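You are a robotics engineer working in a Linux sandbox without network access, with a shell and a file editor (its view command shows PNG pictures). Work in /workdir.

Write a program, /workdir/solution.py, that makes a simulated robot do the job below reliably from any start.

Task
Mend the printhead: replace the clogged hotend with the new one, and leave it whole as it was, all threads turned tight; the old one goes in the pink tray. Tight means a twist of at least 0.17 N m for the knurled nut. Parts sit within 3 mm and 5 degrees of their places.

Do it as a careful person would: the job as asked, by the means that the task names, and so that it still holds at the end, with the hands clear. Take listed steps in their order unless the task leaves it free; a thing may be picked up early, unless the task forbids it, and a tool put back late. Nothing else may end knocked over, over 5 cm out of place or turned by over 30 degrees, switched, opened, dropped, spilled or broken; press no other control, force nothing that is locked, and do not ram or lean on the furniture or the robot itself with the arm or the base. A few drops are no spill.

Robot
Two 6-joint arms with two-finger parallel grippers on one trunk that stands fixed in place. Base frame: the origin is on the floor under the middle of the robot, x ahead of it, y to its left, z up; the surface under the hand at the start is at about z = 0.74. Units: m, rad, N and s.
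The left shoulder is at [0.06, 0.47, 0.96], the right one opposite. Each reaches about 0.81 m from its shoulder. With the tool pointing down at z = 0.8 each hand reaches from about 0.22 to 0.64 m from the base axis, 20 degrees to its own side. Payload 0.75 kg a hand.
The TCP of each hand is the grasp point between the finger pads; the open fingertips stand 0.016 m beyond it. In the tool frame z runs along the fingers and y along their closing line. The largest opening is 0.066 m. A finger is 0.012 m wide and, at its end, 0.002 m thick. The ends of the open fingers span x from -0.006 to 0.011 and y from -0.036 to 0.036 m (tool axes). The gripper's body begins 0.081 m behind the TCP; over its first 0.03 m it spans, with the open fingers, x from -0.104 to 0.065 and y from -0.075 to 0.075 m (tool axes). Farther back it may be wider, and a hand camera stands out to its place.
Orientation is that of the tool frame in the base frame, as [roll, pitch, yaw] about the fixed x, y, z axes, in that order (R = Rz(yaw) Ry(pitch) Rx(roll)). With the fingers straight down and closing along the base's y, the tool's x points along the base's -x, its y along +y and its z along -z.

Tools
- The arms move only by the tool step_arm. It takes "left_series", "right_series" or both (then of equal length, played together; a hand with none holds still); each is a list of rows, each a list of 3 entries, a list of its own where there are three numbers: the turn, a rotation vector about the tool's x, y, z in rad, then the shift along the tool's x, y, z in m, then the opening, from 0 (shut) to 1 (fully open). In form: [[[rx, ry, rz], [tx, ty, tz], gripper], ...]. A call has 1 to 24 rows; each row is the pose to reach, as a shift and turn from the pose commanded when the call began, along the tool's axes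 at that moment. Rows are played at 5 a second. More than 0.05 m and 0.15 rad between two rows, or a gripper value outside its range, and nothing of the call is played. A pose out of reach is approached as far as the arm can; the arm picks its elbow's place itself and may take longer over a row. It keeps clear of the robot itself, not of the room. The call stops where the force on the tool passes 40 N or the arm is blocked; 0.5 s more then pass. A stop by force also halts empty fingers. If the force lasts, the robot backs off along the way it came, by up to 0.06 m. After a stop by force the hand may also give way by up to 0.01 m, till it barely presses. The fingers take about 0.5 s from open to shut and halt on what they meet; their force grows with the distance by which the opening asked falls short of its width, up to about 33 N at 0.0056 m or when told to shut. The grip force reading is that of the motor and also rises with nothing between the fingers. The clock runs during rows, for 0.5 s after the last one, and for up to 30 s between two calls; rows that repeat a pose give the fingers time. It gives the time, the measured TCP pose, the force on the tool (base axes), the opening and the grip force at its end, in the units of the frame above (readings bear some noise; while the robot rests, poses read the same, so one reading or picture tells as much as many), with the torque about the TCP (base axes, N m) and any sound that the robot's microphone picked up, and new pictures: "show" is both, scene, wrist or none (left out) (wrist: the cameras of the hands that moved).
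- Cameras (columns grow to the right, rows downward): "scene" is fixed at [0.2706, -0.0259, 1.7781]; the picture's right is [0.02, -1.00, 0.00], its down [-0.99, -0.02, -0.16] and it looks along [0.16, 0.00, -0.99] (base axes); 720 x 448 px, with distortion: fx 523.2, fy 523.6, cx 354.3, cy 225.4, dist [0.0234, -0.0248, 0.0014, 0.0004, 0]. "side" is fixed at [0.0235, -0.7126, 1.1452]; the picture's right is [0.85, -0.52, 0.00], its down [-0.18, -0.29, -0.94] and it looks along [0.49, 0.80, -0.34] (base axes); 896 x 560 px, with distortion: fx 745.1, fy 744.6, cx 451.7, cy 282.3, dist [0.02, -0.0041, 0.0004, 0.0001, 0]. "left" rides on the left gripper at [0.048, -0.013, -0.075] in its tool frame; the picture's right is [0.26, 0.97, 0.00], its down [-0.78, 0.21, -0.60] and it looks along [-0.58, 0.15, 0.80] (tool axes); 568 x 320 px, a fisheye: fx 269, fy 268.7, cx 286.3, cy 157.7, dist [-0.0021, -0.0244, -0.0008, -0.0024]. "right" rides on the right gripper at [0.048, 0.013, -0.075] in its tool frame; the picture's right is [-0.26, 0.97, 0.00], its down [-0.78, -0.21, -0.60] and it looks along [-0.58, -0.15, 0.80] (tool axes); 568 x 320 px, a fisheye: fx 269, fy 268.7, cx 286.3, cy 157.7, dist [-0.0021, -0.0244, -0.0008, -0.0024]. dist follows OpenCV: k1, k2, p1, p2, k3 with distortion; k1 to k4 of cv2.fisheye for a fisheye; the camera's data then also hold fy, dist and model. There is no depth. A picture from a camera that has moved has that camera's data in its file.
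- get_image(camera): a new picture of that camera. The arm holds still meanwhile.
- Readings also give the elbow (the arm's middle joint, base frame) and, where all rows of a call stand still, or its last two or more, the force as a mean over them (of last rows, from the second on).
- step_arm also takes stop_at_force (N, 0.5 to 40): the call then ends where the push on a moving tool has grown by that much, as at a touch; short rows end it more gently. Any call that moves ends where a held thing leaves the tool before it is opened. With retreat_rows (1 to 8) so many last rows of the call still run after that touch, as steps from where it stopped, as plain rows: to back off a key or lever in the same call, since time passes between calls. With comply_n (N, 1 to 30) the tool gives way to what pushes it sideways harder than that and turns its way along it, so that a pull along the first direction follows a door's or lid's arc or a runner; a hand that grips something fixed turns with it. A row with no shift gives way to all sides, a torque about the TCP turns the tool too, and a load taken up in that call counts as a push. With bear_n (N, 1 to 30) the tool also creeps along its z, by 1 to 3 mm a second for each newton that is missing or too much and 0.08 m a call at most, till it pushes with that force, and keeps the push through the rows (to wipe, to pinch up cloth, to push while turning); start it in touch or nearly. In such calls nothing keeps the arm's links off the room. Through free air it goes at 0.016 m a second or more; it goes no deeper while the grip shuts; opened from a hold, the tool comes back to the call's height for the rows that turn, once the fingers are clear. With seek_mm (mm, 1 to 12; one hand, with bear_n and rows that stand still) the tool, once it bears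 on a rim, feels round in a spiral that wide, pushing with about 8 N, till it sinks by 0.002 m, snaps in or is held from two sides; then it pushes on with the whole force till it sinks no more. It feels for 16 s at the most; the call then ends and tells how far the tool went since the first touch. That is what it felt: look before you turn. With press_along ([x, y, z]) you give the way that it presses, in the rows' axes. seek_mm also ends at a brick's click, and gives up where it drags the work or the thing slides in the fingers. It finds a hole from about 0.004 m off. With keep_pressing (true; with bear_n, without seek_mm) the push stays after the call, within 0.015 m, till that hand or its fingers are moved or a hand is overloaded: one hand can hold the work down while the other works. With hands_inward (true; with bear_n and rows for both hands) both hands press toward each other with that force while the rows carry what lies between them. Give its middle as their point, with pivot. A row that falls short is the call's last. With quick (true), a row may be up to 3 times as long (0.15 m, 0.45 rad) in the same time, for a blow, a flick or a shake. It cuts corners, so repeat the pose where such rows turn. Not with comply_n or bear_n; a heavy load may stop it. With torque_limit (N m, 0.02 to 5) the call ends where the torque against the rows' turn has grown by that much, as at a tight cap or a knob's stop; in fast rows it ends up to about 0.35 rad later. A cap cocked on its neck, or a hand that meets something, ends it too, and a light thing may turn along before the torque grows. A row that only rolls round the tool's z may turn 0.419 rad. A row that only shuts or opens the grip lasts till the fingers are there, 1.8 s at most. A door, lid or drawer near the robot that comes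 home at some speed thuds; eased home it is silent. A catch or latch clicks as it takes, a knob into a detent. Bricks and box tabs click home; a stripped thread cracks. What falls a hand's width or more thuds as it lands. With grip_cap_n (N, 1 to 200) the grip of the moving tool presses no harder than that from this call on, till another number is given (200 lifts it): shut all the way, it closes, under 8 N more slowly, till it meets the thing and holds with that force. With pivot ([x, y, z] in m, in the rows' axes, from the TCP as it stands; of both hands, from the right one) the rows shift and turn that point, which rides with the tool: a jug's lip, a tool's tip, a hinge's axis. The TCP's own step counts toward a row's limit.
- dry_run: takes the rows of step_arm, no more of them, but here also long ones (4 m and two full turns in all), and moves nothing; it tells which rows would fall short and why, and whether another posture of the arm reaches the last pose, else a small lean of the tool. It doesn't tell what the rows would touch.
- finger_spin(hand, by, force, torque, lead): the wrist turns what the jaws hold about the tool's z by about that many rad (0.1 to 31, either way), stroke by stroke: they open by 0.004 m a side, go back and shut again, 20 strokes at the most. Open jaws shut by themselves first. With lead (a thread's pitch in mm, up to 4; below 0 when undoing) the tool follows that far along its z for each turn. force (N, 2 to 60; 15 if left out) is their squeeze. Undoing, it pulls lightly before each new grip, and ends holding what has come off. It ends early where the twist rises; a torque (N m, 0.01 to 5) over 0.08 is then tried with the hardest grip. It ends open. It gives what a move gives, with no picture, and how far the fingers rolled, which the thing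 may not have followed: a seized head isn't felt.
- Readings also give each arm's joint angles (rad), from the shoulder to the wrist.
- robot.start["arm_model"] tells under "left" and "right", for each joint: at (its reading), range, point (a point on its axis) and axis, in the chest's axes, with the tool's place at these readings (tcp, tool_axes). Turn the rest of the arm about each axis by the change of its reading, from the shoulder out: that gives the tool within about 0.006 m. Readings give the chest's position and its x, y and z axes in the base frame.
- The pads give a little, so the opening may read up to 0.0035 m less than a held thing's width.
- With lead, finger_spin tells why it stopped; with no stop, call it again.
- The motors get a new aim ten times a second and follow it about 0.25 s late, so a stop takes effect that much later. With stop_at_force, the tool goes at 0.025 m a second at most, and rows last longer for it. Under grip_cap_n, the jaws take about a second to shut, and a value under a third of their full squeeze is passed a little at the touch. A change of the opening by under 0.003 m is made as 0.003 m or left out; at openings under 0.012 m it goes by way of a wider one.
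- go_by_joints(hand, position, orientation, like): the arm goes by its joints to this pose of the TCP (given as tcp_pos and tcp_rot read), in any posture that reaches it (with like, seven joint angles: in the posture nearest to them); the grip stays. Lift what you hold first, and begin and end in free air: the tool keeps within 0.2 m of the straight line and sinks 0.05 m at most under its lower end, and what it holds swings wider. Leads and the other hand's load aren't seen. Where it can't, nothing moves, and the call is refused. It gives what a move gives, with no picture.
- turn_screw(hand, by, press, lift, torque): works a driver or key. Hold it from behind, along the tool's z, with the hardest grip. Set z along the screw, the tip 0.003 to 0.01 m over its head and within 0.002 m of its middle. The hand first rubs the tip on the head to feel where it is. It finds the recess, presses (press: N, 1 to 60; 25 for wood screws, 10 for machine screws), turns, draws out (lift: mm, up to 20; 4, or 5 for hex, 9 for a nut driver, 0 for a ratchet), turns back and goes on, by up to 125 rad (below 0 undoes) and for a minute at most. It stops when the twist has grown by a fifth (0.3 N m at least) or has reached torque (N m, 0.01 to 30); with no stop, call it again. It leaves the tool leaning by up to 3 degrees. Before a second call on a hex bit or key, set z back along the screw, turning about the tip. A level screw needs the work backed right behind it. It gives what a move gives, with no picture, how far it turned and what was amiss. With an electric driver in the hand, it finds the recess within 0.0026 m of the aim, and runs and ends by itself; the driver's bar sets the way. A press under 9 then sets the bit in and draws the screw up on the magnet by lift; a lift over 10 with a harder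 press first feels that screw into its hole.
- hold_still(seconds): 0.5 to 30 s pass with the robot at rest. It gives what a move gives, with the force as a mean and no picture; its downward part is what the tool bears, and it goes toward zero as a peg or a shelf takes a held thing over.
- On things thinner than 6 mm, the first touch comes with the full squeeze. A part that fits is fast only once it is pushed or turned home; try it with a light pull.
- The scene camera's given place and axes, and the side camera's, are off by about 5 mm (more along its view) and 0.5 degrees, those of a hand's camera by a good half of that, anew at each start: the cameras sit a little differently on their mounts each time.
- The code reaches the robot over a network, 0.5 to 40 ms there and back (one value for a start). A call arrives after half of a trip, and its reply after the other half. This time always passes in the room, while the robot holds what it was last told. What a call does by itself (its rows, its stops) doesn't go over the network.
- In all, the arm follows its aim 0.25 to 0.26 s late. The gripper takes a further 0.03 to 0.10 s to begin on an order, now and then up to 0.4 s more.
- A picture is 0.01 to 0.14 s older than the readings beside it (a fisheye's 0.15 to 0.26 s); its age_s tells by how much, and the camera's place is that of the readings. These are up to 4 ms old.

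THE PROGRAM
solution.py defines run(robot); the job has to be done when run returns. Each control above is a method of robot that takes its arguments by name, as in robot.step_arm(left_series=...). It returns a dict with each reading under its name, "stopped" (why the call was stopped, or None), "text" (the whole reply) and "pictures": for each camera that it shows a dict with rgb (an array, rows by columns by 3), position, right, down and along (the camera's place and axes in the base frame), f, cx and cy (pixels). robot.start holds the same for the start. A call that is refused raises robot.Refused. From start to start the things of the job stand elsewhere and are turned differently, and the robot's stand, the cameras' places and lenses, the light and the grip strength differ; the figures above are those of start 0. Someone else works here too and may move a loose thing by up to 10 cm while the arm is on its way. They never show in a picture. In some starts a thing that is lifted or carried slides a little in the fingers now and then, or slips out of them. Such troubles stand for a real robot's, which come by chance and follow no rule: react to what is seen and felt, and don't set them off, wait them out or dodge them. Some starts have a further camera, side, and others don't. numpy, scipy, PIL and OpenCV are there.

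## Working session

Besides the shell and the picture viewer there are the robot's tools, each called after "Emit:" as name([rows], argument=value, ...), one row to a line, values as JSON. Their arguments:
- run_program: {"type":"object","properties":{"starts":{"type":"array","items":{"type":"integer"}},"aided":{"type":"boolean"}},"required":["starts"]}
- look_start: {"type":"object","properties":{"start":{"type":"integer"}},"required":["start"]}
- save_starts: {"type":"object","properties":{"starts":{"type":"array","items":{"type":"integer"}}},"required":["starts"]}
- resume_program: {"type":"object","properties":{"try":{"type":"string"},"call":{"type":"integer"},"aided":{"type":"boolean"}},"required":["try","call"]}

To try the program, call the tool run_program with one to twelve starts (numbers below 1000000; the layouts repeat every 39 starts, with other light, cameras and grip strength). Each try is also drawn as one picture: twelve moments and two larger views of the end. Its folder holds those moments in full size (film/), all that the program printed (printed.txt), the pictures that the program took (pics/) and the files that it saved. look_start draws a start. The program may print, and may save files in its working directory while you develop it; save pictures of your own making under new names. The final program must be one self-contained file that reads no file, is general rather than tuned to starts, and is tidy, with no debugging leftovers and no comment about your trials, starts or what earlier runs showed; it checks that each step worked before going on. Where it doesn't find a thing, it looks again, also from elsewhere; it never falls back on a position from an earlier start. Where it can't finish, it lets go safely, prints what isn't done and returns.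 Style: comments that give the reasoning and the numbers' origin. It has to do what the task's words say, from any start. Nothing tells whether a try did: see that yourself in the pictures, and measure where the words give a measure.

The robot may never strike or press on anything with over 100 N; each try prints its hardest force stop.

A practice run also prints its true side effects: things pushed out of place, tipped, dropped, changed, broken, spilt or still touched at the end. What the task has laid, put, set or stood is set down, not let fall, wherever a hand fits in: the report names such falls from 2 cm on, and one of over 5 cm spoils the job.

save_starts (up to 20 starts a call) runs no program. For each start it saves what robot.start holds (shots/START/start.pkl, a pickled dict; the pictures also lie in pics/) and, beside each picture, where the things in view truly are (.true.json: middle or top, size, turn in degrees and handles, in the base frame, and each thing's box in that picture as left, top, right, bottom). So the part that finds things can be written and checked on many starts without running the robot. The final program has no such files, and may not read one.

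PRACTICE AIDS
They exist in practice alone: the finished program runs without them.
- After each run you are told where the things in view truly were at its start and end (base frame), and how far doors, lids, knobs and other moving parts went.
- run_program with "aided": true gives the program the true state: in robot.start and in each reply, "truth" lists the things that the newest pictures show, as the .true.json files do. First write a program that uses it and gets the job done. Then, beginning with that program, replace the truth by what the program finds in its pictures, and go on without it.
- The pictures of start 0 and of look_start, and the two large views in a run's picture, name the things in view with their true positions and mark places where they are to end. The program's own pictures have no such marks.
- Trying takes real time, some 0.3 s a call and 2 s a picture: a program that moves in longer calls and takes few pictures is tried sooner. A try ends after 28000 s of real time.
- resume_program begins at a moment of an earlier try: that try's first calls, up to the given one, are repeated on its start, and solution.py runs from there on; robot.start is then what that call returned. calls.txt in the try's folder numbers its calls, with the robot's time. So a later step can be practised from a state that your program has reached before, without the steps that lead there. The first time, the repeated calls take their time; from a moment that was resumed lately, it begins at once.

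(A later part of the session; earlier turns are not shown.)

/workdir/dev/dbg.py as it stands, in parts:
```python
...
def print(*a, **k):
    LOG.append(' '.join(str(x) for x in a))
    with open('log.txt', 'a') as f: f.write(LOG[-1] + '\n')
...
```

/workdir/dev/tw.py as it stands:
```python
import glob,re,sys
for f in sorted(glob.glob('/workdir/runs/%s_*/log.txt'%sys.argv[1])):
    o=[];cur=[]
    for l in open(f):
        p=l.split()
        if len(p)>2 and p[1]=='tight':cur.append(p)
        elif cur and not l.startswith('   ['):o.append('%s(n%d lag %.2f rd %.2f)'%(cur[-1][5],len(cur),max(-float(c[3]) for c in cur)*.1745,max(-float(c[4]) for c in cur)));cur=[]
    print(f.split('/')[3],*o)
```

Emit:
run_program(starts=[457,458,461,462,463,464,465,470,471,472,473,474], aided=true)

```text
start 457: the program ran to its end; ended at 1222 s after 772 calls; force stops 0; side effects: none; picture: runs/038_start457/film.png
truly, at the start (base frame, m): printhead middle [0.453, 0.163, 0.781], turned -89.0 degrees; new hotend middle [0.406, 0.328, 0.757], turned -37.0 degrees; fan duct middle [0.405, 0.162, 0.801], turned -89.0 degrees; head cover middle [0.448, 0.163, 0.802], turned -89.0 degrees; clogged hotend middle [0.43, 0.162, 0.785], turned -89.0 degrees; pink tray top [0.373, -0.109, 0.753], turned -89.0 degrees; scrap tray middle [0.373, -0.109, 0.759], turned -89.0 degrees; print head kit board middle [0.448, 0.163, 0.748], turned -89.0 degrees
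truly, at the end (base frame, m): printhead middle [0.453, 0.164, 0.781], turned -89.0 degrees; new hotend middle [0.429, 0.164, 0.785], turned -88.0 degrees; fan duct middle [0.405, 0.163, 0.801], turned -90.0 degrees; head cover middle [0.448, 0.164, 0.802], turned -89.0 degrees; clogged hotend middle [0.372, -0.106, 0.761], turned 1.0 degrees; pink tray top [0.373, -0.109, 0.753], turned -89.0 degrees; print head kit board middle [0.448, 0.163, 0.748], turned -89.0 degrees
== finished call 772 t 1222 cpu 106 |  | troubles 2

start 458: the program ran to its end; ended at 962 s after 580 calls; force stops 0; side effects: none; picture: runs/038_start458/film.png
truly, at the start (base frame, m): printhead middle [0.452, 0.104, 0.781], turned -91.0 degrees; new hotend middle [0.427, 0.299, 0.757], turned -138.0 degrees; fan duct middle [0.404, 0.105, 0.801], turned -91.0 degrees; head cover middle [0.447, 0.105, 0.802], turned -91.0 degrees; clogged hotend middle [0.429, 0.105, 0.785], turned -91.0 degrees; pink tray top [0.365, -0.165, 0.753], turned -91.0 degrees; scrap tray middle [0.365, -0.165, 0.759], turned -91.0 degrees; print head kit board middle [0.447, 0.105, 0.748], turned -91.0 degrees
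truly, at the end (base frame, m): printhead middle [0.452, 0.104, 0.781], turned -90.0 degrees; new hotend middle [0.429, 0.104, 0.785], turned -90.0 degrees; clamp bar middle [0.448, 0.104, 0.798], turned -91.0 degrees; fan duct middle [0.329, 0.228, 0.757], turned -91.0 degrees; knurled nut middle [0.448, 0.138, 0.81], turned 22.0 degrees; knurled nut middle [0.338, 0.335, 0.756], turned -103.0 degrees; head cover middle [0.528, 0.282, 0.773], turned -91.0 degrees; clogged hotend middle [0.364, -0.165, 0.761], turned 120.0 degrees; pink tray top [0.365, -0.165, 0.753], turned -90.0 degrees; scrap tray middle [0.365, -0.165, 0.759], turned -90.0 degrees
== 10 call 431 t 705 cpu 138: tighten the left nut | ^^^^^^^^^^^^^^^^^^^^^^^^^^^^^^^^^^^^
  File "solution.py", line 1733, in regrip
    raise Trouble('the %s is not seen on its stud' % nut.name)
<run_path>.Trouble: the left nut is not seen on its stud
 | troubles 10

start 461: the program ran to its end; ended at 1379 s after 910 calls; force stops 0; side effects: none; picture: runs/038_start461/film.png
truly, at the start (base frame, m): printhead middle [0.423, 0.063, 0.781], turned -91.0 degrees; new hotend middle [0.309, 0.221, 0.759], turned -45.0 degrees; fan duct middle [0.375, 0.064, 0.801], turned -91.0 degrees; head cover middle [0.418, 0.064, 0.802], turned -91.0 degrees; clogged hotend middle [0.4, 0.064, 0.785], turned -91.0 degrees; pink tray top [0.332, -0.205, 0.753], turned -91.0 degrees; scrap tray middle [0.332, -0.205, 0.759], turned -91.0 degrees; print head kit board middle [0.418, 0.064, 0.748], turned -91.0 degrees; print head leaflet middle [0.732, 0.09, 0.873], turned -100.0 degrees
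truly, at the end (base frame, m): printhead middle [0.424, 0.065, 0.781], turned -91.0 degrees; new hotend middle [0.401, 0.065, 0.785], turned -91.0 degrees; fan duct middle [0.376, 0.066, 0.801], turned -91.0 degrees; head cover middle [0.419, 0.065, 0.802], turned -91.0 degrees; clogged hotend middle [0.332, -0.201, 0.761], turned -61.0 degrees; pink tray top [0.332, -0.205, 0.753], turned -91.0 degrees; scrap tray middle [0.332, -0.205, 0.759], turned -91.0 degrees
== finished call 910 t 1379 cpu 120 |  | troubles 3

start 462: the program ran to its end; ended at 1225 s after 810 calls; force stops 0; side effects: none; picture: runs/038_start462/film.png
truly, at the start (base frame, m): printhead middle [0.416, 0.1, 0.781], turned -93.0 degrees; new hotend middle [0.475, 0.253, 0.757], turned 127.0 degrees; fan duct middle [0.368, 0.103, 0.801], turned -93.0 degrees; head cover middle [0.411, 0.101, 0.802], turned -93.0 degrees; clogged hotend middle [0.393, 0.102, 0.785], turned -93.0 degrees; pink tray top [0.316, -0.164, 0.753], turned -93.0 degrees; scrap tray middle [0.316, -0.164, 0.759], turned -93.0 degrees; print head kit board middle [0.411, 0.101, 0.748], turned -93.0 degrees; print head leaflet middle [0.722, 0.134, 0.873], turned -92.0 degrees
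truly, at the end (base frame, m): printhead middle [0.417, 0.101, 0.781], turned -93.0 degrees; new hotend middle [0.394, 0.102, 0.785], turned -93.0 degrees; fan duct middle [0.369, 0.103, 0.801], turned -94.0 degrees; head cover middle [0.412, 0.101, 0.802], turned -93.0 degrees; clogged hotend middle [0.315, -0.162, 0.761], turned -34.0 degrees; pink tray top [0.316, -0.164, 0.753], turned -93.0 degrees; scrap tray middle [0.316, -0.164, 0.759], turned -93.0 degrees
== finished call 810 t 1225 cpu 103 |  | troubles 3

start 463: the program ran to its end; ended at 1512 s after 944 calls; force stops 0; side effects: none; picture: runs/038_start463/film.png
truly, at the start (base frame, m): printhead middle [0.42, 0.105, 0.781], turned -93.0 degrees; new hotend middle [0.316, 0.21, 0.757], turned -7.0 degrees; fan duct middle [0.372, 0.108, 0.801], turned -93.0 degrees; head cover middle [0.415, 0.106, 0.802], turned -93.0 degrees; clogged hotend middle [0.397, 0.107, 0.785], turned -93.0 degrees; pink tray top [0.32, -0.16, 0.753], turned -93.0 degrees; scrap tray middle [0.32, -0.16, 0.759], turned -93.0 degrees; print head kit board middle [0.415, 0.106, 0.748], turned -93.0 degrees; print head leaflet middle [0.719, 0.149, 0.873], turned -94.0 degrees
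truly, at the end (base frame, m): printhead middle [0.421, 0.106, 0.781], turned -93.0 degrees; new hotend middle [0.398, 0.107, 0.785], turned -94.0 degrees; clamp bar middle [0.417, 0.106, 0.798], turned -94.0 degrees; fan duct middle [0.374, 0.108, 0.801], turned -93.0 degrees; knurled nut middle [0.418, 0.14, 0.81], turned -98.0 degrees; knurled nut middle [0.414, 0.072, 0.81], turned -124.0 degrees; head cover middle [0.535, 0.225, 0.77], turned -90.0 degrees; clogged hotend middle [0.318, -0.159, 0.761], turned -32.0 degrees; pink tray top [0.321, -0.16, 0.753], turned -93.0 degrees; scrap tray middle [0.321, -0.16, 0.759], turned -93.0 degrees; print head kit board middle [0.415, 0.105, 0.748], turned -93.0 degrees
== 14 call 790 t 1208 cpu 94: snap the cover on | ^^^^^^^^^^^^^^^^^^^^^^^^^^^^^^^
  File "solution.py", line 825, in go
    raise Trouble('a place is out of the %s arm\'s reach' % self.side)
<run_path>.Trouble: a place is out of the left arm's reach
 | troubles 9

start 464: the program ran to its end; ended at 1315 s after 804 calls; force stops 0; side effects: none; picture: runs/038_start464/film.png
truly, at the start (base frame, m): printhead middle [0.407, 0.19, 0.781], turned -91.0 degrees; new hotend middle [0.416, 0.375, 0.762], turned 55.0 degrees; fan duct middle [0.359, 0.191, 0.801], turned -91.0 degrees; head cover middle [0.402, 0.19, 0.802], turned -91.0 degrees; clogged hotend middle [0.384, 0.191, 0.785], turned -91.0 degrees; pink tray top [0.316, -0.078, 0.753], turned -91.0 degrees; scrap tray middle [0.316, -0.078, 0.759], turned -91.0 degrees; print head kit board middle [0.402, 0.19, 0.748], turned -91.0 degrees; print head leaflet middle [0.706, 0.112, 0.873], turned -88.0 degrees
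truly, at the end (base frame, m): printhead middle [0.403, 0.194, 0.781], turned -90.0 degrees; new hotend middle [0.38, 0.194, 0.785], turned -91.0 degrees; fan duct middle [0.355, 0.193, 0.801], turned -91.0 degrees; head cover middle [0.398, 0.194, 0.802], turned -90.0 degrees; clogged hotend middle [0.316, -0.076, 0.761], turned -31.0 degrees; pink tray top [0.316, -0.078, 0.753], turned -91.0 degrees; print head kit board middle [0.402, 0.19, 0.748], turned -91.0 degrees
== finished call 804 t 1315 cpu 126 |  | troubles 2

start 465: the program ran to its end; ended at 1717 s after 1014 calls; force stops 0; side effects: none; picture: runs/038_start465/film.png
truly, at the start (base frame, m): printhead middle [0.464, 0.065, 0.781], turned -91.0 degrees; new hotend middle [0.445, 0.27, 0.757], turned 20.0 degrees; fan duct middle [0.416, 0.066, 0.801], turned -91.0 degrees; head cover middle [0.459, 0.065, 0.802], turned -91.0 degrees; clogged hotend middle [0.441, 0.065, 0.785], turned -91.0 degrees; pink tray top [0.375, -0.204, 0.753], turned -91.0 degrees; print head kit board middle [0.459, 0.065, 0.748], turned -91.0 degrees; scrap tray middle [0.375, -0.204, 0.759], turned -91.0 degrees
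truly, at the end (base frame, m): printhead middle [0.465, 0.067, 0.781], turned -91.0 degrees; new hotend middle [0.442, 0.068, 0.785], turned -91.0 degrees; clamp bar middle [0.461, 0.068, 0.798], turned -91.0 degrees; fan duct middle [0.417, 0.068, 0.801], turned -91.0 degrees; knurled nut middle [0.461, 0.101, 0.81], turned -70.0 degrees; knurled nut middle [0.46, 0.033, 0.81], turned -126.0 degrees; head cover middle [0.5, 0.178, 0.781], turned -61.0 degrees; clogged hotend middle [0.376, -0.203, 0.761], turned -60.0 degrees; pink tray top [0.376, -0.204, 0.753], turned -91.0 degrees; scrap tray middle [0.376, -0.204, 0.759], turned -91.0 degrees
== 14 call 798 t 1270 cpu 148: snap the cover on | ^^^^^^^^^^^^^^^^^^^^^^^^^^^^^^^
  File "solution.py", line 825, in go
    raise Trouble('a place is out of the %s arm\'s reach' % self.side)
<run_path>.Trouble: a place is out of the left arm's reach
 | troubles 10

start 470: the program ran to its end; ended at 1525 s after 984 calls; force stops 0; side effects: none; picture: runs/038_start470/film.png
truly, at the start (base frame, m): printhead middle [0.429, 0.059, 0.781], turned -91.0 degrees; new hotend middle [0.441, 0.267, 0.762], turned 35.0 degrees; clamp bar middle [0.424, 0.059, 0.798], turned -91.0 degrees; fan duct middle [0.381, 0.06, 0.801], turned -91.0 degrees; head cover middle [0.424, 0.059, 0.802], turned -91.0 degrees; clogged hotend middle [0.406, 0.059, 0.785], turned -91.0 degrees; pink tray top [0.339, -0.21, 0.753], turned -91.0 degrees; print head kit board middle [0.424, 0.059, 0.748], turned -91.0 degrees; scrap tray middle [0.339, -0.21, 0.759], turned -91.0 degrees; print head leaflet middle [0.721, 0.162, 0.873], turned -98.0 degrees
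truly, at the end (base frame, m): printhead middle [0.428, 0.062, 0.781], turned -90.0 degrees; new hotend middle [0.405, 0.062, 0.785], turned -90.0 degrees; clamp bar middle [0.423, 0.061, 0.798], turned -90.0 degrees; fan duct middle [0.38, 0.062, 0.801], turned -90.0 degrees; head cover middle [0.423, 0.062, 0.802], turned -90.0 degrees; clogged hotend middle [0.34, -0.208, 0.761], turned -61.0 degrees; pink tray top [0.339, -0.209, 0.753], turned -91.0 degrees; scrap tray middle [0.339, -0.209, 0.759], turned -91.0 degrees
== finished call 984 t 1525 cpu 126 |  | troubles 5

start 471: the program ran to its end; ended at 697 s after 397 calls; force stops 0; side effects: none; picture: runs/038_start471/film.png
truly, at the start (base frame, m): printhead middle [0.404, 0.118, 0.781], turned -90.0 degrees; new hotend middle [0.403, 0.312, 0.761], turned 145.0 degrees; clamp bar middle [0.399, 0.118, 0.798], turned -90.0 degrees; fan duct middle [0.356, 0.118, 0.801], turned -90.0 degrees; head cover middle [0.399, 0.118, 0.802], turned -90.0 degrees; clogged hotend middle [0.381, 0.118, 0.785], turned -90.0 degrees; pink tray top [0.319, -0.152, 0.753], turned -90.0 degrees; scrap tray middle [0.319, -0.152, 0.759], turned -90.0 degrees; print head kit board middle [0.399, 0.118, 0.748], turned -90.0 degrees
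truly, at the end (base frame, m): printhead middle [0.404, 0.12, 0.781], turned -90.0 degrees; new hotend middle [0.403, 0.312, 0.761], turned 145.0 degrees; clamp bar middle [0.3, 0.178, 0.753], turned -89.0 degrees; fan duct middle [0.48, 0.257, 0.757], turned -90.0 degrees; knurled nut middle [0.351, 0.239, 0.756], turned -93.0 degrees; knurled nut middle [0.299, 0.241, 0.756], turned -144.0 degrees; head cover middle [0.327, 0.395, 0.773], turned -91.0 degrees; clogged hotend middle [0.296, -0.168, 0.764], turned -147.0 degrees; pink tray top [0.319, -0.152, 0.753], turned -90.0 degrees; scrap tray middle [0.319, -0.152, 0.759], turned -90.0 degrees; print head kit board middle [0.399, 0.118, 0.748], turned -90.0 degrees
== 7 call 338 t 545 cpu 89: lay the clogged hotend in the tray | ^^^^^^^^^^^^^^^^^^^^^^^^^^^^^^^
  File "solution.py", line 825, in go
    raise Trouble('a place is out of the %s arm\'s reach' % self.side)
<run_path>.Trouble: a place is out of the left arm's reach
 | troubles 10

start 472: the program ran to its end; ended at 547 s after 349 calls; force stops 0; side effects: none; picture: runs/038_start472/film.png
truly, at the start (base frame, m): printhead middle [0.452, 0.132, 0.781], turned -91.0 degrees; new hotend middle [0.458, 0.348, 0.762], turned 101.0 degrees; clamp bar middle [0.447, 0.132, 0.798], turned -91.0 degrees; fan duct middle [0.404, 0.133, 0.801], turned -91.0 degrees; head cover middle [0.447, 0.132, 0.802], turned -91.0 degrees; clogged hotend middle [0.429, 0.133, 0.785], turned -91.0 degrees; pink tray top [0.361, -0.136, 0.753], turned -91.0 degrees; scrap tray middle [0.361, -0.136, 0.759], turned -91.0 degrees; print head kit board middle [0.447, 0.132, 0.748], turned -91.0 degrees; print head leaflet middle [0.763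, 0.246, 0.873], turned -87.0 degrees
truly, at the end (base frame, m): printhead middle [0.452, 0.134, 0.781], turned -91.0 degrees; new hotend middle [0.458, 0.348, 0.762], turned 100.0 degrees; clamp bar middle [0.539, 0.282, 0.753], turned -91.0 degrees; fan duct middle [0.331, 0.199, 0.757], turned -92.0 degrees; knurled nut middle [0.45, 0.253, 0.756], turned -92.0 degrees; knurled nut middle [0.392, 0.256, 0.756], turned -96.0 degrees; head cover middle [0.354, 0.41, 0.773], turned -91.0 degrees; clogged hotend middle [0.339, 0.109, 0.757], turned -176.0 degrees; pink tray top [0.361, -0.136, 0.753], turned -91.0 degrees; print head kit board middle [0.447, 0.132, 0.748], turned -91.0 degrees; scrap tray middle [0.361, -0.136, 0.759], turned -91.0 degrees
== 7 call 294 t 442 cpu 55: lay the clogged hotend in the tray |    [349] left hand out of reach, approached as far as the arm can: row 1 (row 1: the arm would meet the robot's body; short by 0.015 m and 0.017 rad) | troubles 8

start 473: the program ran to its end; ended at 284 s after 179 calls; force stops 0; side effects: none; picture: runs/038_start473/film.png
truly, at the start (base frame, m): printhead middle [0.461, 0.078, 0.781], turned -93.0 degrees; new hotend middle [0.375, 0.309, 0.757], turned 122.0 degrees; clamp bar middle [0.456, 0.078, 0.798], turned -93.0 degrees; fan duct middle [0.413, 0.08, 0.801], turned -93.0 degrees; head cover middle [0.456, 0.078, 0.802], turned -93.0 degrees; clogged hotend middle [0.438, 0.079, 0.785], turned -93.0 degrees; pink tray top [0.362, -0.187, 0.753], turned -93.0 degrees; scrap tray middle [0.362, -0.187, 0.759], turned -93.0 degrees; print head kit board middle [0.456, 0.078, 0.748], turned -93.0 degrees
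truly, at the end (base frame, m): printhead middle [0.461, 0.078, 0.781], turned -93.0 degrees; new hotend middle [0.375, 0.309, 0.757], turned 122.0 degrees; clamp bar middle [0.456, 0.078, 0.798], turned -93.0 degrees; fan duct middle [0.456, 0.219, 0.757], turned -93.0 degrees; knurled nut middle [0.424, 0.187, 0.761], turned 20.0 degrees; knurled nut middle [0.454, 0.044, 0.81], turned -93.0 degrees; head cover middle [0.546, 0.25, 0.773], turned -93.0 degrees; clogged hotend middle [0.438, 0.079, 0.785], turned -93.0 degrees; pink tray top [0.362, -0.188, 0.753], turned -93.0 degrees; scrap tray middle [0.362, -0.188, 0.759], turned -93.0 degrees
== 4 call 65 t 123 cpu 39: take the left nut off | ^^^^^^^^^^^^^^^^^^^^^^^^^^^^^^^
  File "solution.py", line 825, in go
    raise Trouble('a place is out of the %s arm\'s reach' % self.side)
<run_path>.Trouble: a place is out of the left arm's reach
 | troubles 8

start 474: the program ran to its end; ended at 1263 s after 834 calls; force stops 0; side effects: none; picture: runs/038_start474/film.png
truly, at the start (base frame, m): printhead middle [0.452, 0.083, 0.781], turned -89.0 degrees; new hotend middle [0.414, 0.3, 0.757], turned 162.0 degrees; fan duct middle [0.404, 0.082, 0.801], turned -89.0 degrees; head cover middle [0.447, 0.083, 0.802], turned -89.0 degrees; clogged hotend middle [0.429, 0.083, 0.785], turned -89.0 degrees; pink tray top [0.37, -0.188, 0.753], turned -89.0 degrees; scrap tray middle [0.37, -0.188, 0.759], turned -89.0 degrees; print head kit board middle [0.447, 0.083, 0.748], turned -89.0 degrees; print head leaflet middle [0.753, 0.118, 0.873], turned -87.0 degrees
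truly, at the end (base frame, m): printhead middle [0.452, 0.084, 0.781], turned -89.0 degrees; new hotend middle [0.43, 0.083, 0.785], turned -89.0 degrees; fan duct middle [0.404, 0.083, 0.801], turned -90.0 degrees; head cover middle [0.447, 0.084, 0.802], turned -89.0 degrees; clogged hotend middle [0.375, -0.188, 0.761], turned -59.0 degrees; pink tray top [0.371, -0.188, 0.753], turned -89.0 degrees; scrap tray middle [0.371, -0.188, 0.759], turned -89.0 degrees
== finished call 834 t 1263 cpu 111 |  | troubles 2
```

```bash
cd /workdir; grep '!!\|^DROP ' runs/038_*/log.txt | cut -c10-140; grep UNDO runs/038_*/log.txt | python3 -c "
import sys,numpy as np,collections
D=collections.defaultdict(list)
for l in sys.stdin:
    p=l.split();lag=np.array(p[3:19],float);rd=np.array(p[20:36],float)
    D[p[0][14:17]].append('%s %.2f/%.2f'%(p[1][0],lag.max()-np.median(lag[-4:]),rd.max()-np.median(rd[-4:])))
for k,v in D.items():print(k,*v)"; python3 dev/tw.py 038 | sed 's/([^)]*)//g'
```

```text
start457/log.txt:DROP 60 fan duct [ -60.9 -117.1   85.1]
start457/log.txt:  62 !! the fan duct slipped out of the fingers 
start457/log.txt:DROP 265 right nut [-1.4 -0.3 64.3]
start457/log.txt:  267 !! the right nut slipped out of the fingers 
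start458/log.txt:DROP 155 left nut [-72.  -25.2  71.6]
start458/log.txt:  157 !! the left nut slipped out of the fingers 
start458/log.txt:DROP 290 clogged hotend [ 10.5 -18.   70.4]
start458/log.txt:  292 !! the clogged hotend slipped out of the fingers 
start458/log.txt:  458 !! the left nut is not seen on its stud 
start458/log.txt:  486 !! the left nut is not seen on its stud 
start458/log.txt:  511 !! the left nut is not seen on its stud 
start458/log.txt:  523 !! the left nut is not seen on its stud 
start458/log.txt:  538 !! the left nut is not seen on its stud 
start458/log.txt:  551 !! the left nut is not seen on its stud 
start458/log.txt:  563 !! the left nut is not seen on its stud 
start458/log.txt:  576 !! the left nut is not seen on its stud 
start461/log.txt:DROP 281 right nut [-28.1 -69.1  74.9]
start461/log.txt:  283 !! the right nut slipped out of the fingers 
start461/log.txt:  448 !! the clamp bar does not go into its place 
start461/log.txt:DROP 490 left nut [-58.7  -3.9  84.1]
start461/log.txt:  492 !! the left nut slipped out of the fingers 
start462/log.txt:DROP 159 left nut [-119.7  -39.    78.5]
start462/log.txt:  161 !! the left nut slipped out of the fingers 
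start462/log.txt:DROP 283 clamp bar [-225.5   38.3   72.2]
start462/log.txt:  285 !! the clamp bar slipped out of the fingers 
start462/log.txt:  378 !! the fingers closed to 0 mm on the clamp bar 
start463/log.txt:DROP 761 fan duct [-55.3 -31.8  82.1]
start463/log.txt:  763 !! the fan duct slipped out of the fingers 
start463/log.txt:DROP 801 cover [-127.9   54.1   78.2]
start463/log.txt:  803 !! the cover slipped out of the fingers 
start463/log.txt:  863 !! the cover was not found 
start463/log.txt:  933 !! a place is out of the left arm's reach 
start463/log.txt:  935 !! a place is out of the left arm's reach 
start463/log.txt:  937 !! a place is out of the left arm's reach 
start463/log.txt:  939 !! a place is out of the left arm's reach 
start463/log.txt:  941 !! a place is out of the left arm's reach 
start463/log.txt:  943 !! a place is out of the left arm's reach 
start464/log.txt:DROP 380 left nut [-34.4  -0.6  83.2]
start464/log.txt:  382 !! the left nut slipped out of the fingers 
start464/log.txt:DROP 560 right nut [-62.7  63.5  81.9]
start464/log.txt:  562 !! the right nut slipped out of the fingers 
start465/log.txt:DROP 42 cover [-31.   12.3  81.9]
start465/log.txt:  44 !! the cover slipped out of the fingers 
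start465/log.txt:DROP 331 clogged hotend [124.1 -66.8  78.2]
start465/log.txt:  333 !! the clogged hotend slipped out of the fingers 
start465/log.txt:  836 !! the cover was not found 
start465/log.txt:  969 !! the cover is not lying still 
start465/log.txt:  1002 !! a place is out of the left arm's reach 
start465/log.txt:  1005 !! a place is out of the left arm's reach 
start465/log.txt:  1007 !! a place is out of the left arm's reach 
start465/log.txt:  1009 !! a place is out of the left arm's reach 
start465/log.txt:  1011 !! a place is out of the left arm's reach 
start465/log.txt:  1013 !! a place is out of the left arm's reach 
start470/log.txt:DROP 59 fan duct [-194.6  -73.2   80.1]
start470/log.txt:  61 !! the fan duct slipped out of the fingers 
start470/log.txt:  279 !! the right nut slipped out of the fingers 
start470/log.txt:DROP 388 clogged hotend [126.6 -88.5  38.6]
start470/log.txt:  390 !! the clogged hotend slipped out of the fingers 
start470/log.txt:  481 !! the new hotend does not go into its place 
start470/log.txt:  529 !! a place is out of the left arm's reach 
start471/log.txt:  284 !! the clamp bar slipped out of the fingers 
start471/log.txt:  300 !! the fingers closed to 0 mm on the clamp bar 
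start471/log.txt:DROP 374 clogged hotend [ 219.1 -102.    60. ]
start471/log.txt:  376 !! the clogged hotend slipped out of the fingers 
start471/log.txt:  384 !! a place is out of the left arm's reach 
start471/log.txt:  386 !! a place is out of the left arm's reach 
start471/log.txt:  388 !! a place is out of the left arm's reach 
start471/log.txt:  390 !! a place is out of the left arm's reach 
start471/log.txt:  392 !! a place is out of the left arm's reach 
start471/log.txt:  394 !! a place is out of the left arm's reach 
start471/log.txt:  396 !! a place is out of the left arm's reach 
start472/log.txt:DROP 311 clogged hotend [ 94.3 -73.   76.8]
start472/log.txt:  313 !! the clogged hotend slipped out of the fingers 
start472/log.txt:  340 !! the left arm was stopped: out of reach 
start472/log.txt:  341 !! the left arm was stopped: out of reach 
start472/log.txt:  342 !! the left arm was stopped: out of reach 
start472/log.txt:  343 !! the left arm was stopped: out of reach 
start472/log.txt:  344 !! the left arm was stopped: out of reach 
start472/log.txt:  345 !! the left arm was stopped: out of reach 
start472/log.txt:  346 !! the left arm was stopped: out of reach 
start473/log.txt:DROP 158 left nut [-63.2 -22.2  78.4]
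start473/log.txt:  160 !! the left nut slipped out of the fingers 
start473/log.txt:  166 !! a place is out of the left arm's reach 
start473/log.txt:  168 !! a place is out of the left arm's reach 
start473/log.txt:  170 !! a place is out of the left arm's reach 
start473/log.txt:  172 !! a place is out of the left arm's reach 
start473/log.txt:  174 !! a place is out of the left arm's reach 
start473/log.txt:  176 !! a place is out of the left arm's reach 
start473/log.txt:  178 !! a place is out of the left arm's reach 
start474/log.txt:DROP 59 fan duct [ -50.  -101.9   83.8]
start474/log.txt:  61 !! the fan duct slipped out of the fingers 
start474/log.txt:DROP 288 clamp bar [-24.8 -13.   68.1]
start474/log.txt:  290 !! the clamp bar slipped out of the fingers 
457 f 0.24/0.20 f 0.25/0.26 m 0.22/0.24 m 0.21/0.20
458 f 0.24/0.22 f 0.10/0.12
461 f 0.25/0.18 f 0.07/0.08 m 0.27/0.26 m 0.22/0.22
462 f 0.30/0.24 f 0.15/0.10 m 0.25/0.19 m 0.24/0.26
463 f 0.27/0.26 f 0.20/0.22 m 0.23/0.27 m 0.26/0.26
464 f 0.25/0.18 f 0.30/0.37 m 0.18/0.11 m 0.30/0.30
465 f 0.26/0.24 f 0.18/0.17 m 0.29/0.24 m 0.34/0.29
470 f 0.16/0.17 f 0.06/0.07 f 0.08/0.05 m 0.29/0.22 m 0.30/0.32
471 f 0.20/0.18 f 0.21/0.20
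472 f 0.27/0.32 f 0.21/0.16
473 f 0.28/0.25
474 f 0.26/0.30 f 0.01/0.01 m 0.21/0.28 m 0.24/0.23
038_start457 0.29 0.29 0.30 0.28
038_start458
038_start461 0.32 0.30 0.29 0.41
038_start462 0.28 0.29 0.30 0.40
038_start463 0.31 0.34 0.31 0.30
038_start464 0.30 0.37 0.28 0.28
038_start465 0.41 0.29 0.31 0.29
038_start470 0.34 0.31 0.36 0.34
038_start471
038_start472
038_start473
038_start474 0.29 0.30 0.35 0.32
```

```bash
cd /workdir; for s in 473 471 472; do echo "### $s"; awk '/^DROP /{f=1} f' runs/038_start$s/log.txt | sed -e 's/\[[-0-9. ]*\] \([a-z|]\)/\1/g' | cut -c1-170 | head -14; grep -A14 "^Traceback" runs/038_start$s/log.txt | grep ", in " | sed 's/.*, in //' | tr '\n' ' '; grep ", in " runs/038_start$s/log.txt | sed 's/.*, in //' | tr '\n' ' '; echo; done
```

```text
### 473
DROP 158 left nut [-63.2 -22.2  78.4]
  160 !! the left nut slipped out of the fingers 
    163 l tray 0.68/42 cov 0.92/798 duct 0.85/536 nR 0.78/203 bar 0.63/137 old 0.55/158 brd 0.87/394 head 0.89/1236 | cam 1.9 0.8 w 0.84 m 1065
    165 l cov 0.86/355 duct 0.82/486 nR 0.85/217 bar 0.69/132 old 0.51/93 brd 0.81/314 head 0.87/997 | cam 1.0 0.2 w 0.81 m 981
  165 found left nut 0.75 1 [-29.1 -11.6  61.8 -51.3   1.2   3.2]
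  165 seat left nut [  4.8 -11.    8.8 -51.3   1.4   2.8]
  166 !! a place is out of the left arm's reach 
    168 l tray 0.62/38 cov 0.90/774 duct 0.87/531 nL 0.40/78 nR 0.82/214 bar 0.68/122 old 0.48/141 brd 0.89/413 head 0.89/1213 | cam 1.1 0.1 w 0.82 m 1080
  168 !! a place is out of the left arm's reach 
    170 l tray 0.63/40 cov 0.90/769 duct 0.86/521 nL 0.39/77 nR 0.82/214 bar 0.62/112 old 0.56/182 brd 0.89/417 head 0.88/1195 | cam 0.5 0.1 w 0.81 m 1098
  170 !! a place is out of the left arm's reach 
    172 l tray 0.64/42 cov 0.90/771 duct 0.85/506 nL 0.39/78 nR 0.76/197 bar 0.58/114 old 0.57/164 brd 0.90/411 head 0.87/1181 | cam 0.2 0.0 w 0.80 m 1069
  172 !! a place is out of the left arm's reach 
    174 l tray 0.64/43 cov 0.90/776 duct 0.85/506 nL 0.38/76 nR 0.82/213 bar 0.56/110 old 0.57/162 brd 0.89/408 head 0.88/1205 | cam 0.1 0.0 w 0.81 m 1079
run attempt attempt take_off pick reach_for run attempt attempt take_off pick reach_for approach travel go 
### 471
DROP 374 clogged hotend [ 219.1 -102.    60. ]
  376 !! the clogged hotend slipped out of the fingers 
    380 l tray 0.40/4 new 0.93/269 duct 0.96/555 brd 0.84/364 head 0.85/1496 | cam 2.5 1.0 w 0.87 m 718
    383 r tray 0.89/213 new 0.70/200 duct 0.80/275 nL 0.86/136 brd 0.92/428 head 0.68/613 | cam 1.8 0.8 w 0.77 m 915
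  383 found clogged hotend 0.69 0 [ 269.9 -112.9   15.6  -71.5   64.8   74.4]
  383 seat clogged hotend [ 273.  -112.7  -12.4  -71.7   64.7   74.6]
  384 meeting 457.05 [140.9 -15.6   0.   -0.    0.  149.8]
  384 !! a place is out of the left arm's reach 
    386 l tray 0.18/2 new 0.86/196 duct 0.96/553 brd 0.84/361 head 0.84/1495 | cam 0.3 0.0 w 0.86 m 697
  386 meeting 453.78 [140.9 -15.6   0.    0.   -0.  149.8]
  386 !! a place is out of the left arm's reach 
    388 l tray 0.40/4 new 0.87/191 duct 0.96/557 brd 0.85/366 head 0.84/1478 | cam 0.2 0.1 w 0.86 m 699
  388 meeting 453.59 [140.9 -15.6   0.    0.    0.  149.8]
  388 !! a place is out of the left arm's reach 
run attempt attempt old_to_tray pick reach_for run attempt attempt old_to_tray pick reach_for tip_over approach travel go 
### 472
DROP 311 clogged hotend [ 94.3 -73.   76.8]
  313 !! the clogged hotend slipped out of the fingers 
    316 l tray 0.71/69 new 0.97/512 nL 0.98/246 bar 0.50/157 brd 0.89/421 head 0.85/1500 | cam 1.0 0.4 w 0.84 m 864
    318 l tray 0.72/65 nL 0.71/175 bar 0.78/145 brd 0.94/284 head 0.85/1136 | cam 1.7 0.3 w 0.82 m 641
  318 found clogged hotend 0.83 0 [  98.2  -60.9   10.9 -126.8    1.1  126.8]
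  318 seat clogged hotend [  99.7  -62.2  -17.1 -126.6    1.5  126.6]
  318 meeting 60.21 [171.2  -5.7   0.   -0.    0.  150.7]
    322 l duct 0.99/200 old 0.72/532 brd 1.00/45 head 0.87/610 | cam 1.8 0.7 w 0.81 m 560
    324 l duct 0.96/24 old 0.81/511 brd 1.00/40 head 0.88/443 | cam 0.8 0.3 w 0.83 m 400
  325 settle 1 [-0.8 -1.4  0.9 -0.4 -0.3 -0.1] [ 0.5 -0.1  0.6 -0.  -0.5 -0.1]
    327 l old 0.77/340 brd 1.00/40 head 0.89/280 | cam 0.3 0.1 w 0.81 m 371
  329 settle 2 [-2.   1.2 -3.3  0.3 -1.  -0.4] [ 0.6 -0.3  1.4 -0.1 -0.1  0.1]
    332 l old 0.60/238 brd 1.00/41 head 0.88/375 | cam 0.2 0.1 w 0.74 m 337
  332 place clogged hotend 7.60 [  12.4 -112.1    3.4  -13.8    9.7   89.1]
run attempt attempt free_hands back_off run attempt attempt free_hands back_off go check 
```

```bash
cd /workdir; for s in 463 465; do echo "### $s"; sed -n '/^== 14/,$p' runs/038_start$s/log.txt | grep "found\|!!\|DROP" | cut -c1-110 | head -14;  grep ", in " runs/038_start$s/log.txt | sed 's/.*, in //' | tr '\n' ' '; echo; done; echo "### 470"; awk '$1>=430 && $1<=540' runs/038_start470/log.txt | grep "found\|!!\|insert\|place" | cut -c1-110; echo "### 461";  awk '$1>=380 && $1<=480' runs/038_start461/log.txt | grep "found\|!!\|insert\|place" | cut -c1-110
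```

```text
### 463
DROP 801 cover [-127.9   54.1   78.2]
  803 !! the cover slipped out of the fingers 
  810 found cover 0.38 0 [-16.6 198.2   0.   -0.    0.  -16.1]
  824 found cover 0.62 0 [ -33.9 -150.6    4.3    1.4    1.8    0.2]
  832 found cover 0.37 0 [-15.5 198.8   0.   -0.    0.  -16. ]
  863 !! the cover was not found 
  873 found cover 0.36 0 [-74.  173.5   0.    0.    0.   66.4]
  887 found cover 0.61 0 [ -33.4 -150.6    4.2    1.5    1.4    0.2]
  895 found cover 0.36 0 [-15.2 198.6   0.   -0.    0.  -16.3]
  909 found cover 0.60 0 [ -34.7 -150.7    5.3    1.7    2.9    0.3]
  917 found cover 0.36 0 [-15.5 198.6   0.   -0.    0.  -16.2]
  932 found cover 0.71 0 [ 30.8  30.3  32.7 -33.8   3.6  13.1]
  933 !! a place is out of the left arm's reach 
  935 !! a place is out of the left arm's reach 
run attempt attempt cover_on insert pick reach_for approach travel go 
### 465
  806 found cover 0.40 0 [  21.4 -165.5    0.    -0.    -0.     0.9]
  836 !! the cover was not found 
  844 found cover 0.39 0 [  19.7 -165.3   -0.    -0.    -0.     0.8]
  857 found cover 0.75 0 [  -1.7 -191.     1.3   -2.4    0.2   90.3]
  867 found cover 0.40 0 [  18.6 -165.5   -0.    -0.    -0.     0.8]
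  880 found cover 0.81 0 [   6.1 -190.6    7.4  -13.8  -11.1   89.8]
  890 found cover 0.39 0 [  19.7 -165.3   -0.    -0.    -0.     0.8]
  903 found cover 0.83 0 [   4.4 -190.6    5.7  -17.3  -15.6   89.3]
  912 found cover 0.39 0 [  19.2 -165.3   -0.    -0.    -0.     0.9]
  924 found cover 0.84 0 [   2.7 -190.7    6.1  -15.6  -13.5   89.6]
  933 found cover 0.31 0 [  17.1 -159.6    0.    -0.    -0.   169.2]
  946 found cover 0.74 0 [ -10.5 -189.9   -0.    -0.    -0.    89.4]
  956 found cover 0.39 0 [  20.6 -165.3    0.    -0.    -0.     0.8]
  969 found cover 0.74 0 [  -9.3 -190.2   -0.    -0.    -0.    90.4]
run attempt attempt cover_on insert pick reach_for approach travel go 
### 470
  441 insert [ 0.3  1.2  5.   0.6 -0.1  0.1]
  442 insert [ 0.7  1.4  4.6  0.4  0.2 -0.2]
  451 insert [ 0.8 -0.   4.6  0.4  0.1  0.2]
  452 insert [ 0.4 -0.1  5.9  0.4  0.   0.1]
  455 insert [ 0.3  0.2  4.2  0.2 -0.1  0.2]
  456 insert [ 0.7  0.9  3.7  0.6  0.  -0. ]
  459 insert [ 0.9  0.2  4.3  0.2 -0.   0. ]
  460 insert [ 0.8  0.3  4.3  0.7  0.3 -0.2]
  469 insert [ 0.1 -0.3  4.6  0.1  0.1  0.1]
  470 insert [ 0.8  0.7  4.2  0.6  0.3 -0.3]
  480 insert [ 0.3  0.3  4.1  0.   0.1 -0. ]
  481 insert [ 0.9  0.4  4.   0.6  0.2 -0.1]
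  481 !! the new hotend does not go into its place 
  483 place new hotend 10.13 [-340.3   -2.     0.     0.     0.     1.1]
  519 insert [ 0.3  0.6 -0.2  0.2 -0.   0.3]
  520 inserted [ 0.3  0.3 -0.2 -0.6  0.1  0.3]
  528 found clamp bar 0.62 0 [-325.1  134.5    6.5  -14.8   -2.   -68.5]
  529 !! a place is out of the left arm's reach 
### 461
  395 insert [ 1.2  0.7 18.4  0.2 -0.1  0.5]
  396 insert [-1.  -1.2 12.4  0.4  0.5 -0. ]
  398 inserted [-0.7  0.3  2.4 -0.1 -0.1 -0.1]
  403 insert [ 1.1  1.3 19.4  0.5 -0.1  0.1]
  404 insert [-0.2 -1.7 15.7  0.   0.1  0.2]
  406 inserted [ 0.9  0.2  3.   0.3  0.3 -0. ]
  412 insert [ 1.   0.5 18.1  0.4 -0.1  0.1]
  413 insert [ 0.6  0.1 15.5  0.6  0.   0. ]
  415 inserted [ 1.   0.4  4.   0.8 -0.7 -0. ]
  424 insert [ 0.6  1.3 18.9  0.5 -0.   0.2]
  425 insert [-0.2 -0.1 15.8  0.3  0.3 -0. ]
  427 inserted [ 1.   0.4  3.7  0.4 -0.4  0. ]
  433 insert [ 0.9  1.9 19.9  0.3 -0.3  0.4]
  434 insert [-0.2 -1.  15.8 -0.   0.4  0.2]
  436 inserted [ 1.   0.3  3.6  0.3  0.3 -0. ]
  445 insert [ 2.4  1.6 19.2  0.5 -0.2  0. ]
  446 insert [-0.7 -0.3 15.7  0.2  0.6  0.1]
  448 inserted [ 1.1  0.4  3.1  0.6  0.3 -0. ]
  448 !! the clamp bar does not go into its place 
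  456 found clamp bar 0.87 0 [ 1.2  2.2 42.2  9.2 -2.4 -0.7]
  472 insert [ 0.5  0.6 16.1 -0.2 -0.1 -0.2]
  474 inserted [ 0.7  0.5  0.1 -0.2 -0.  -0.1]
```

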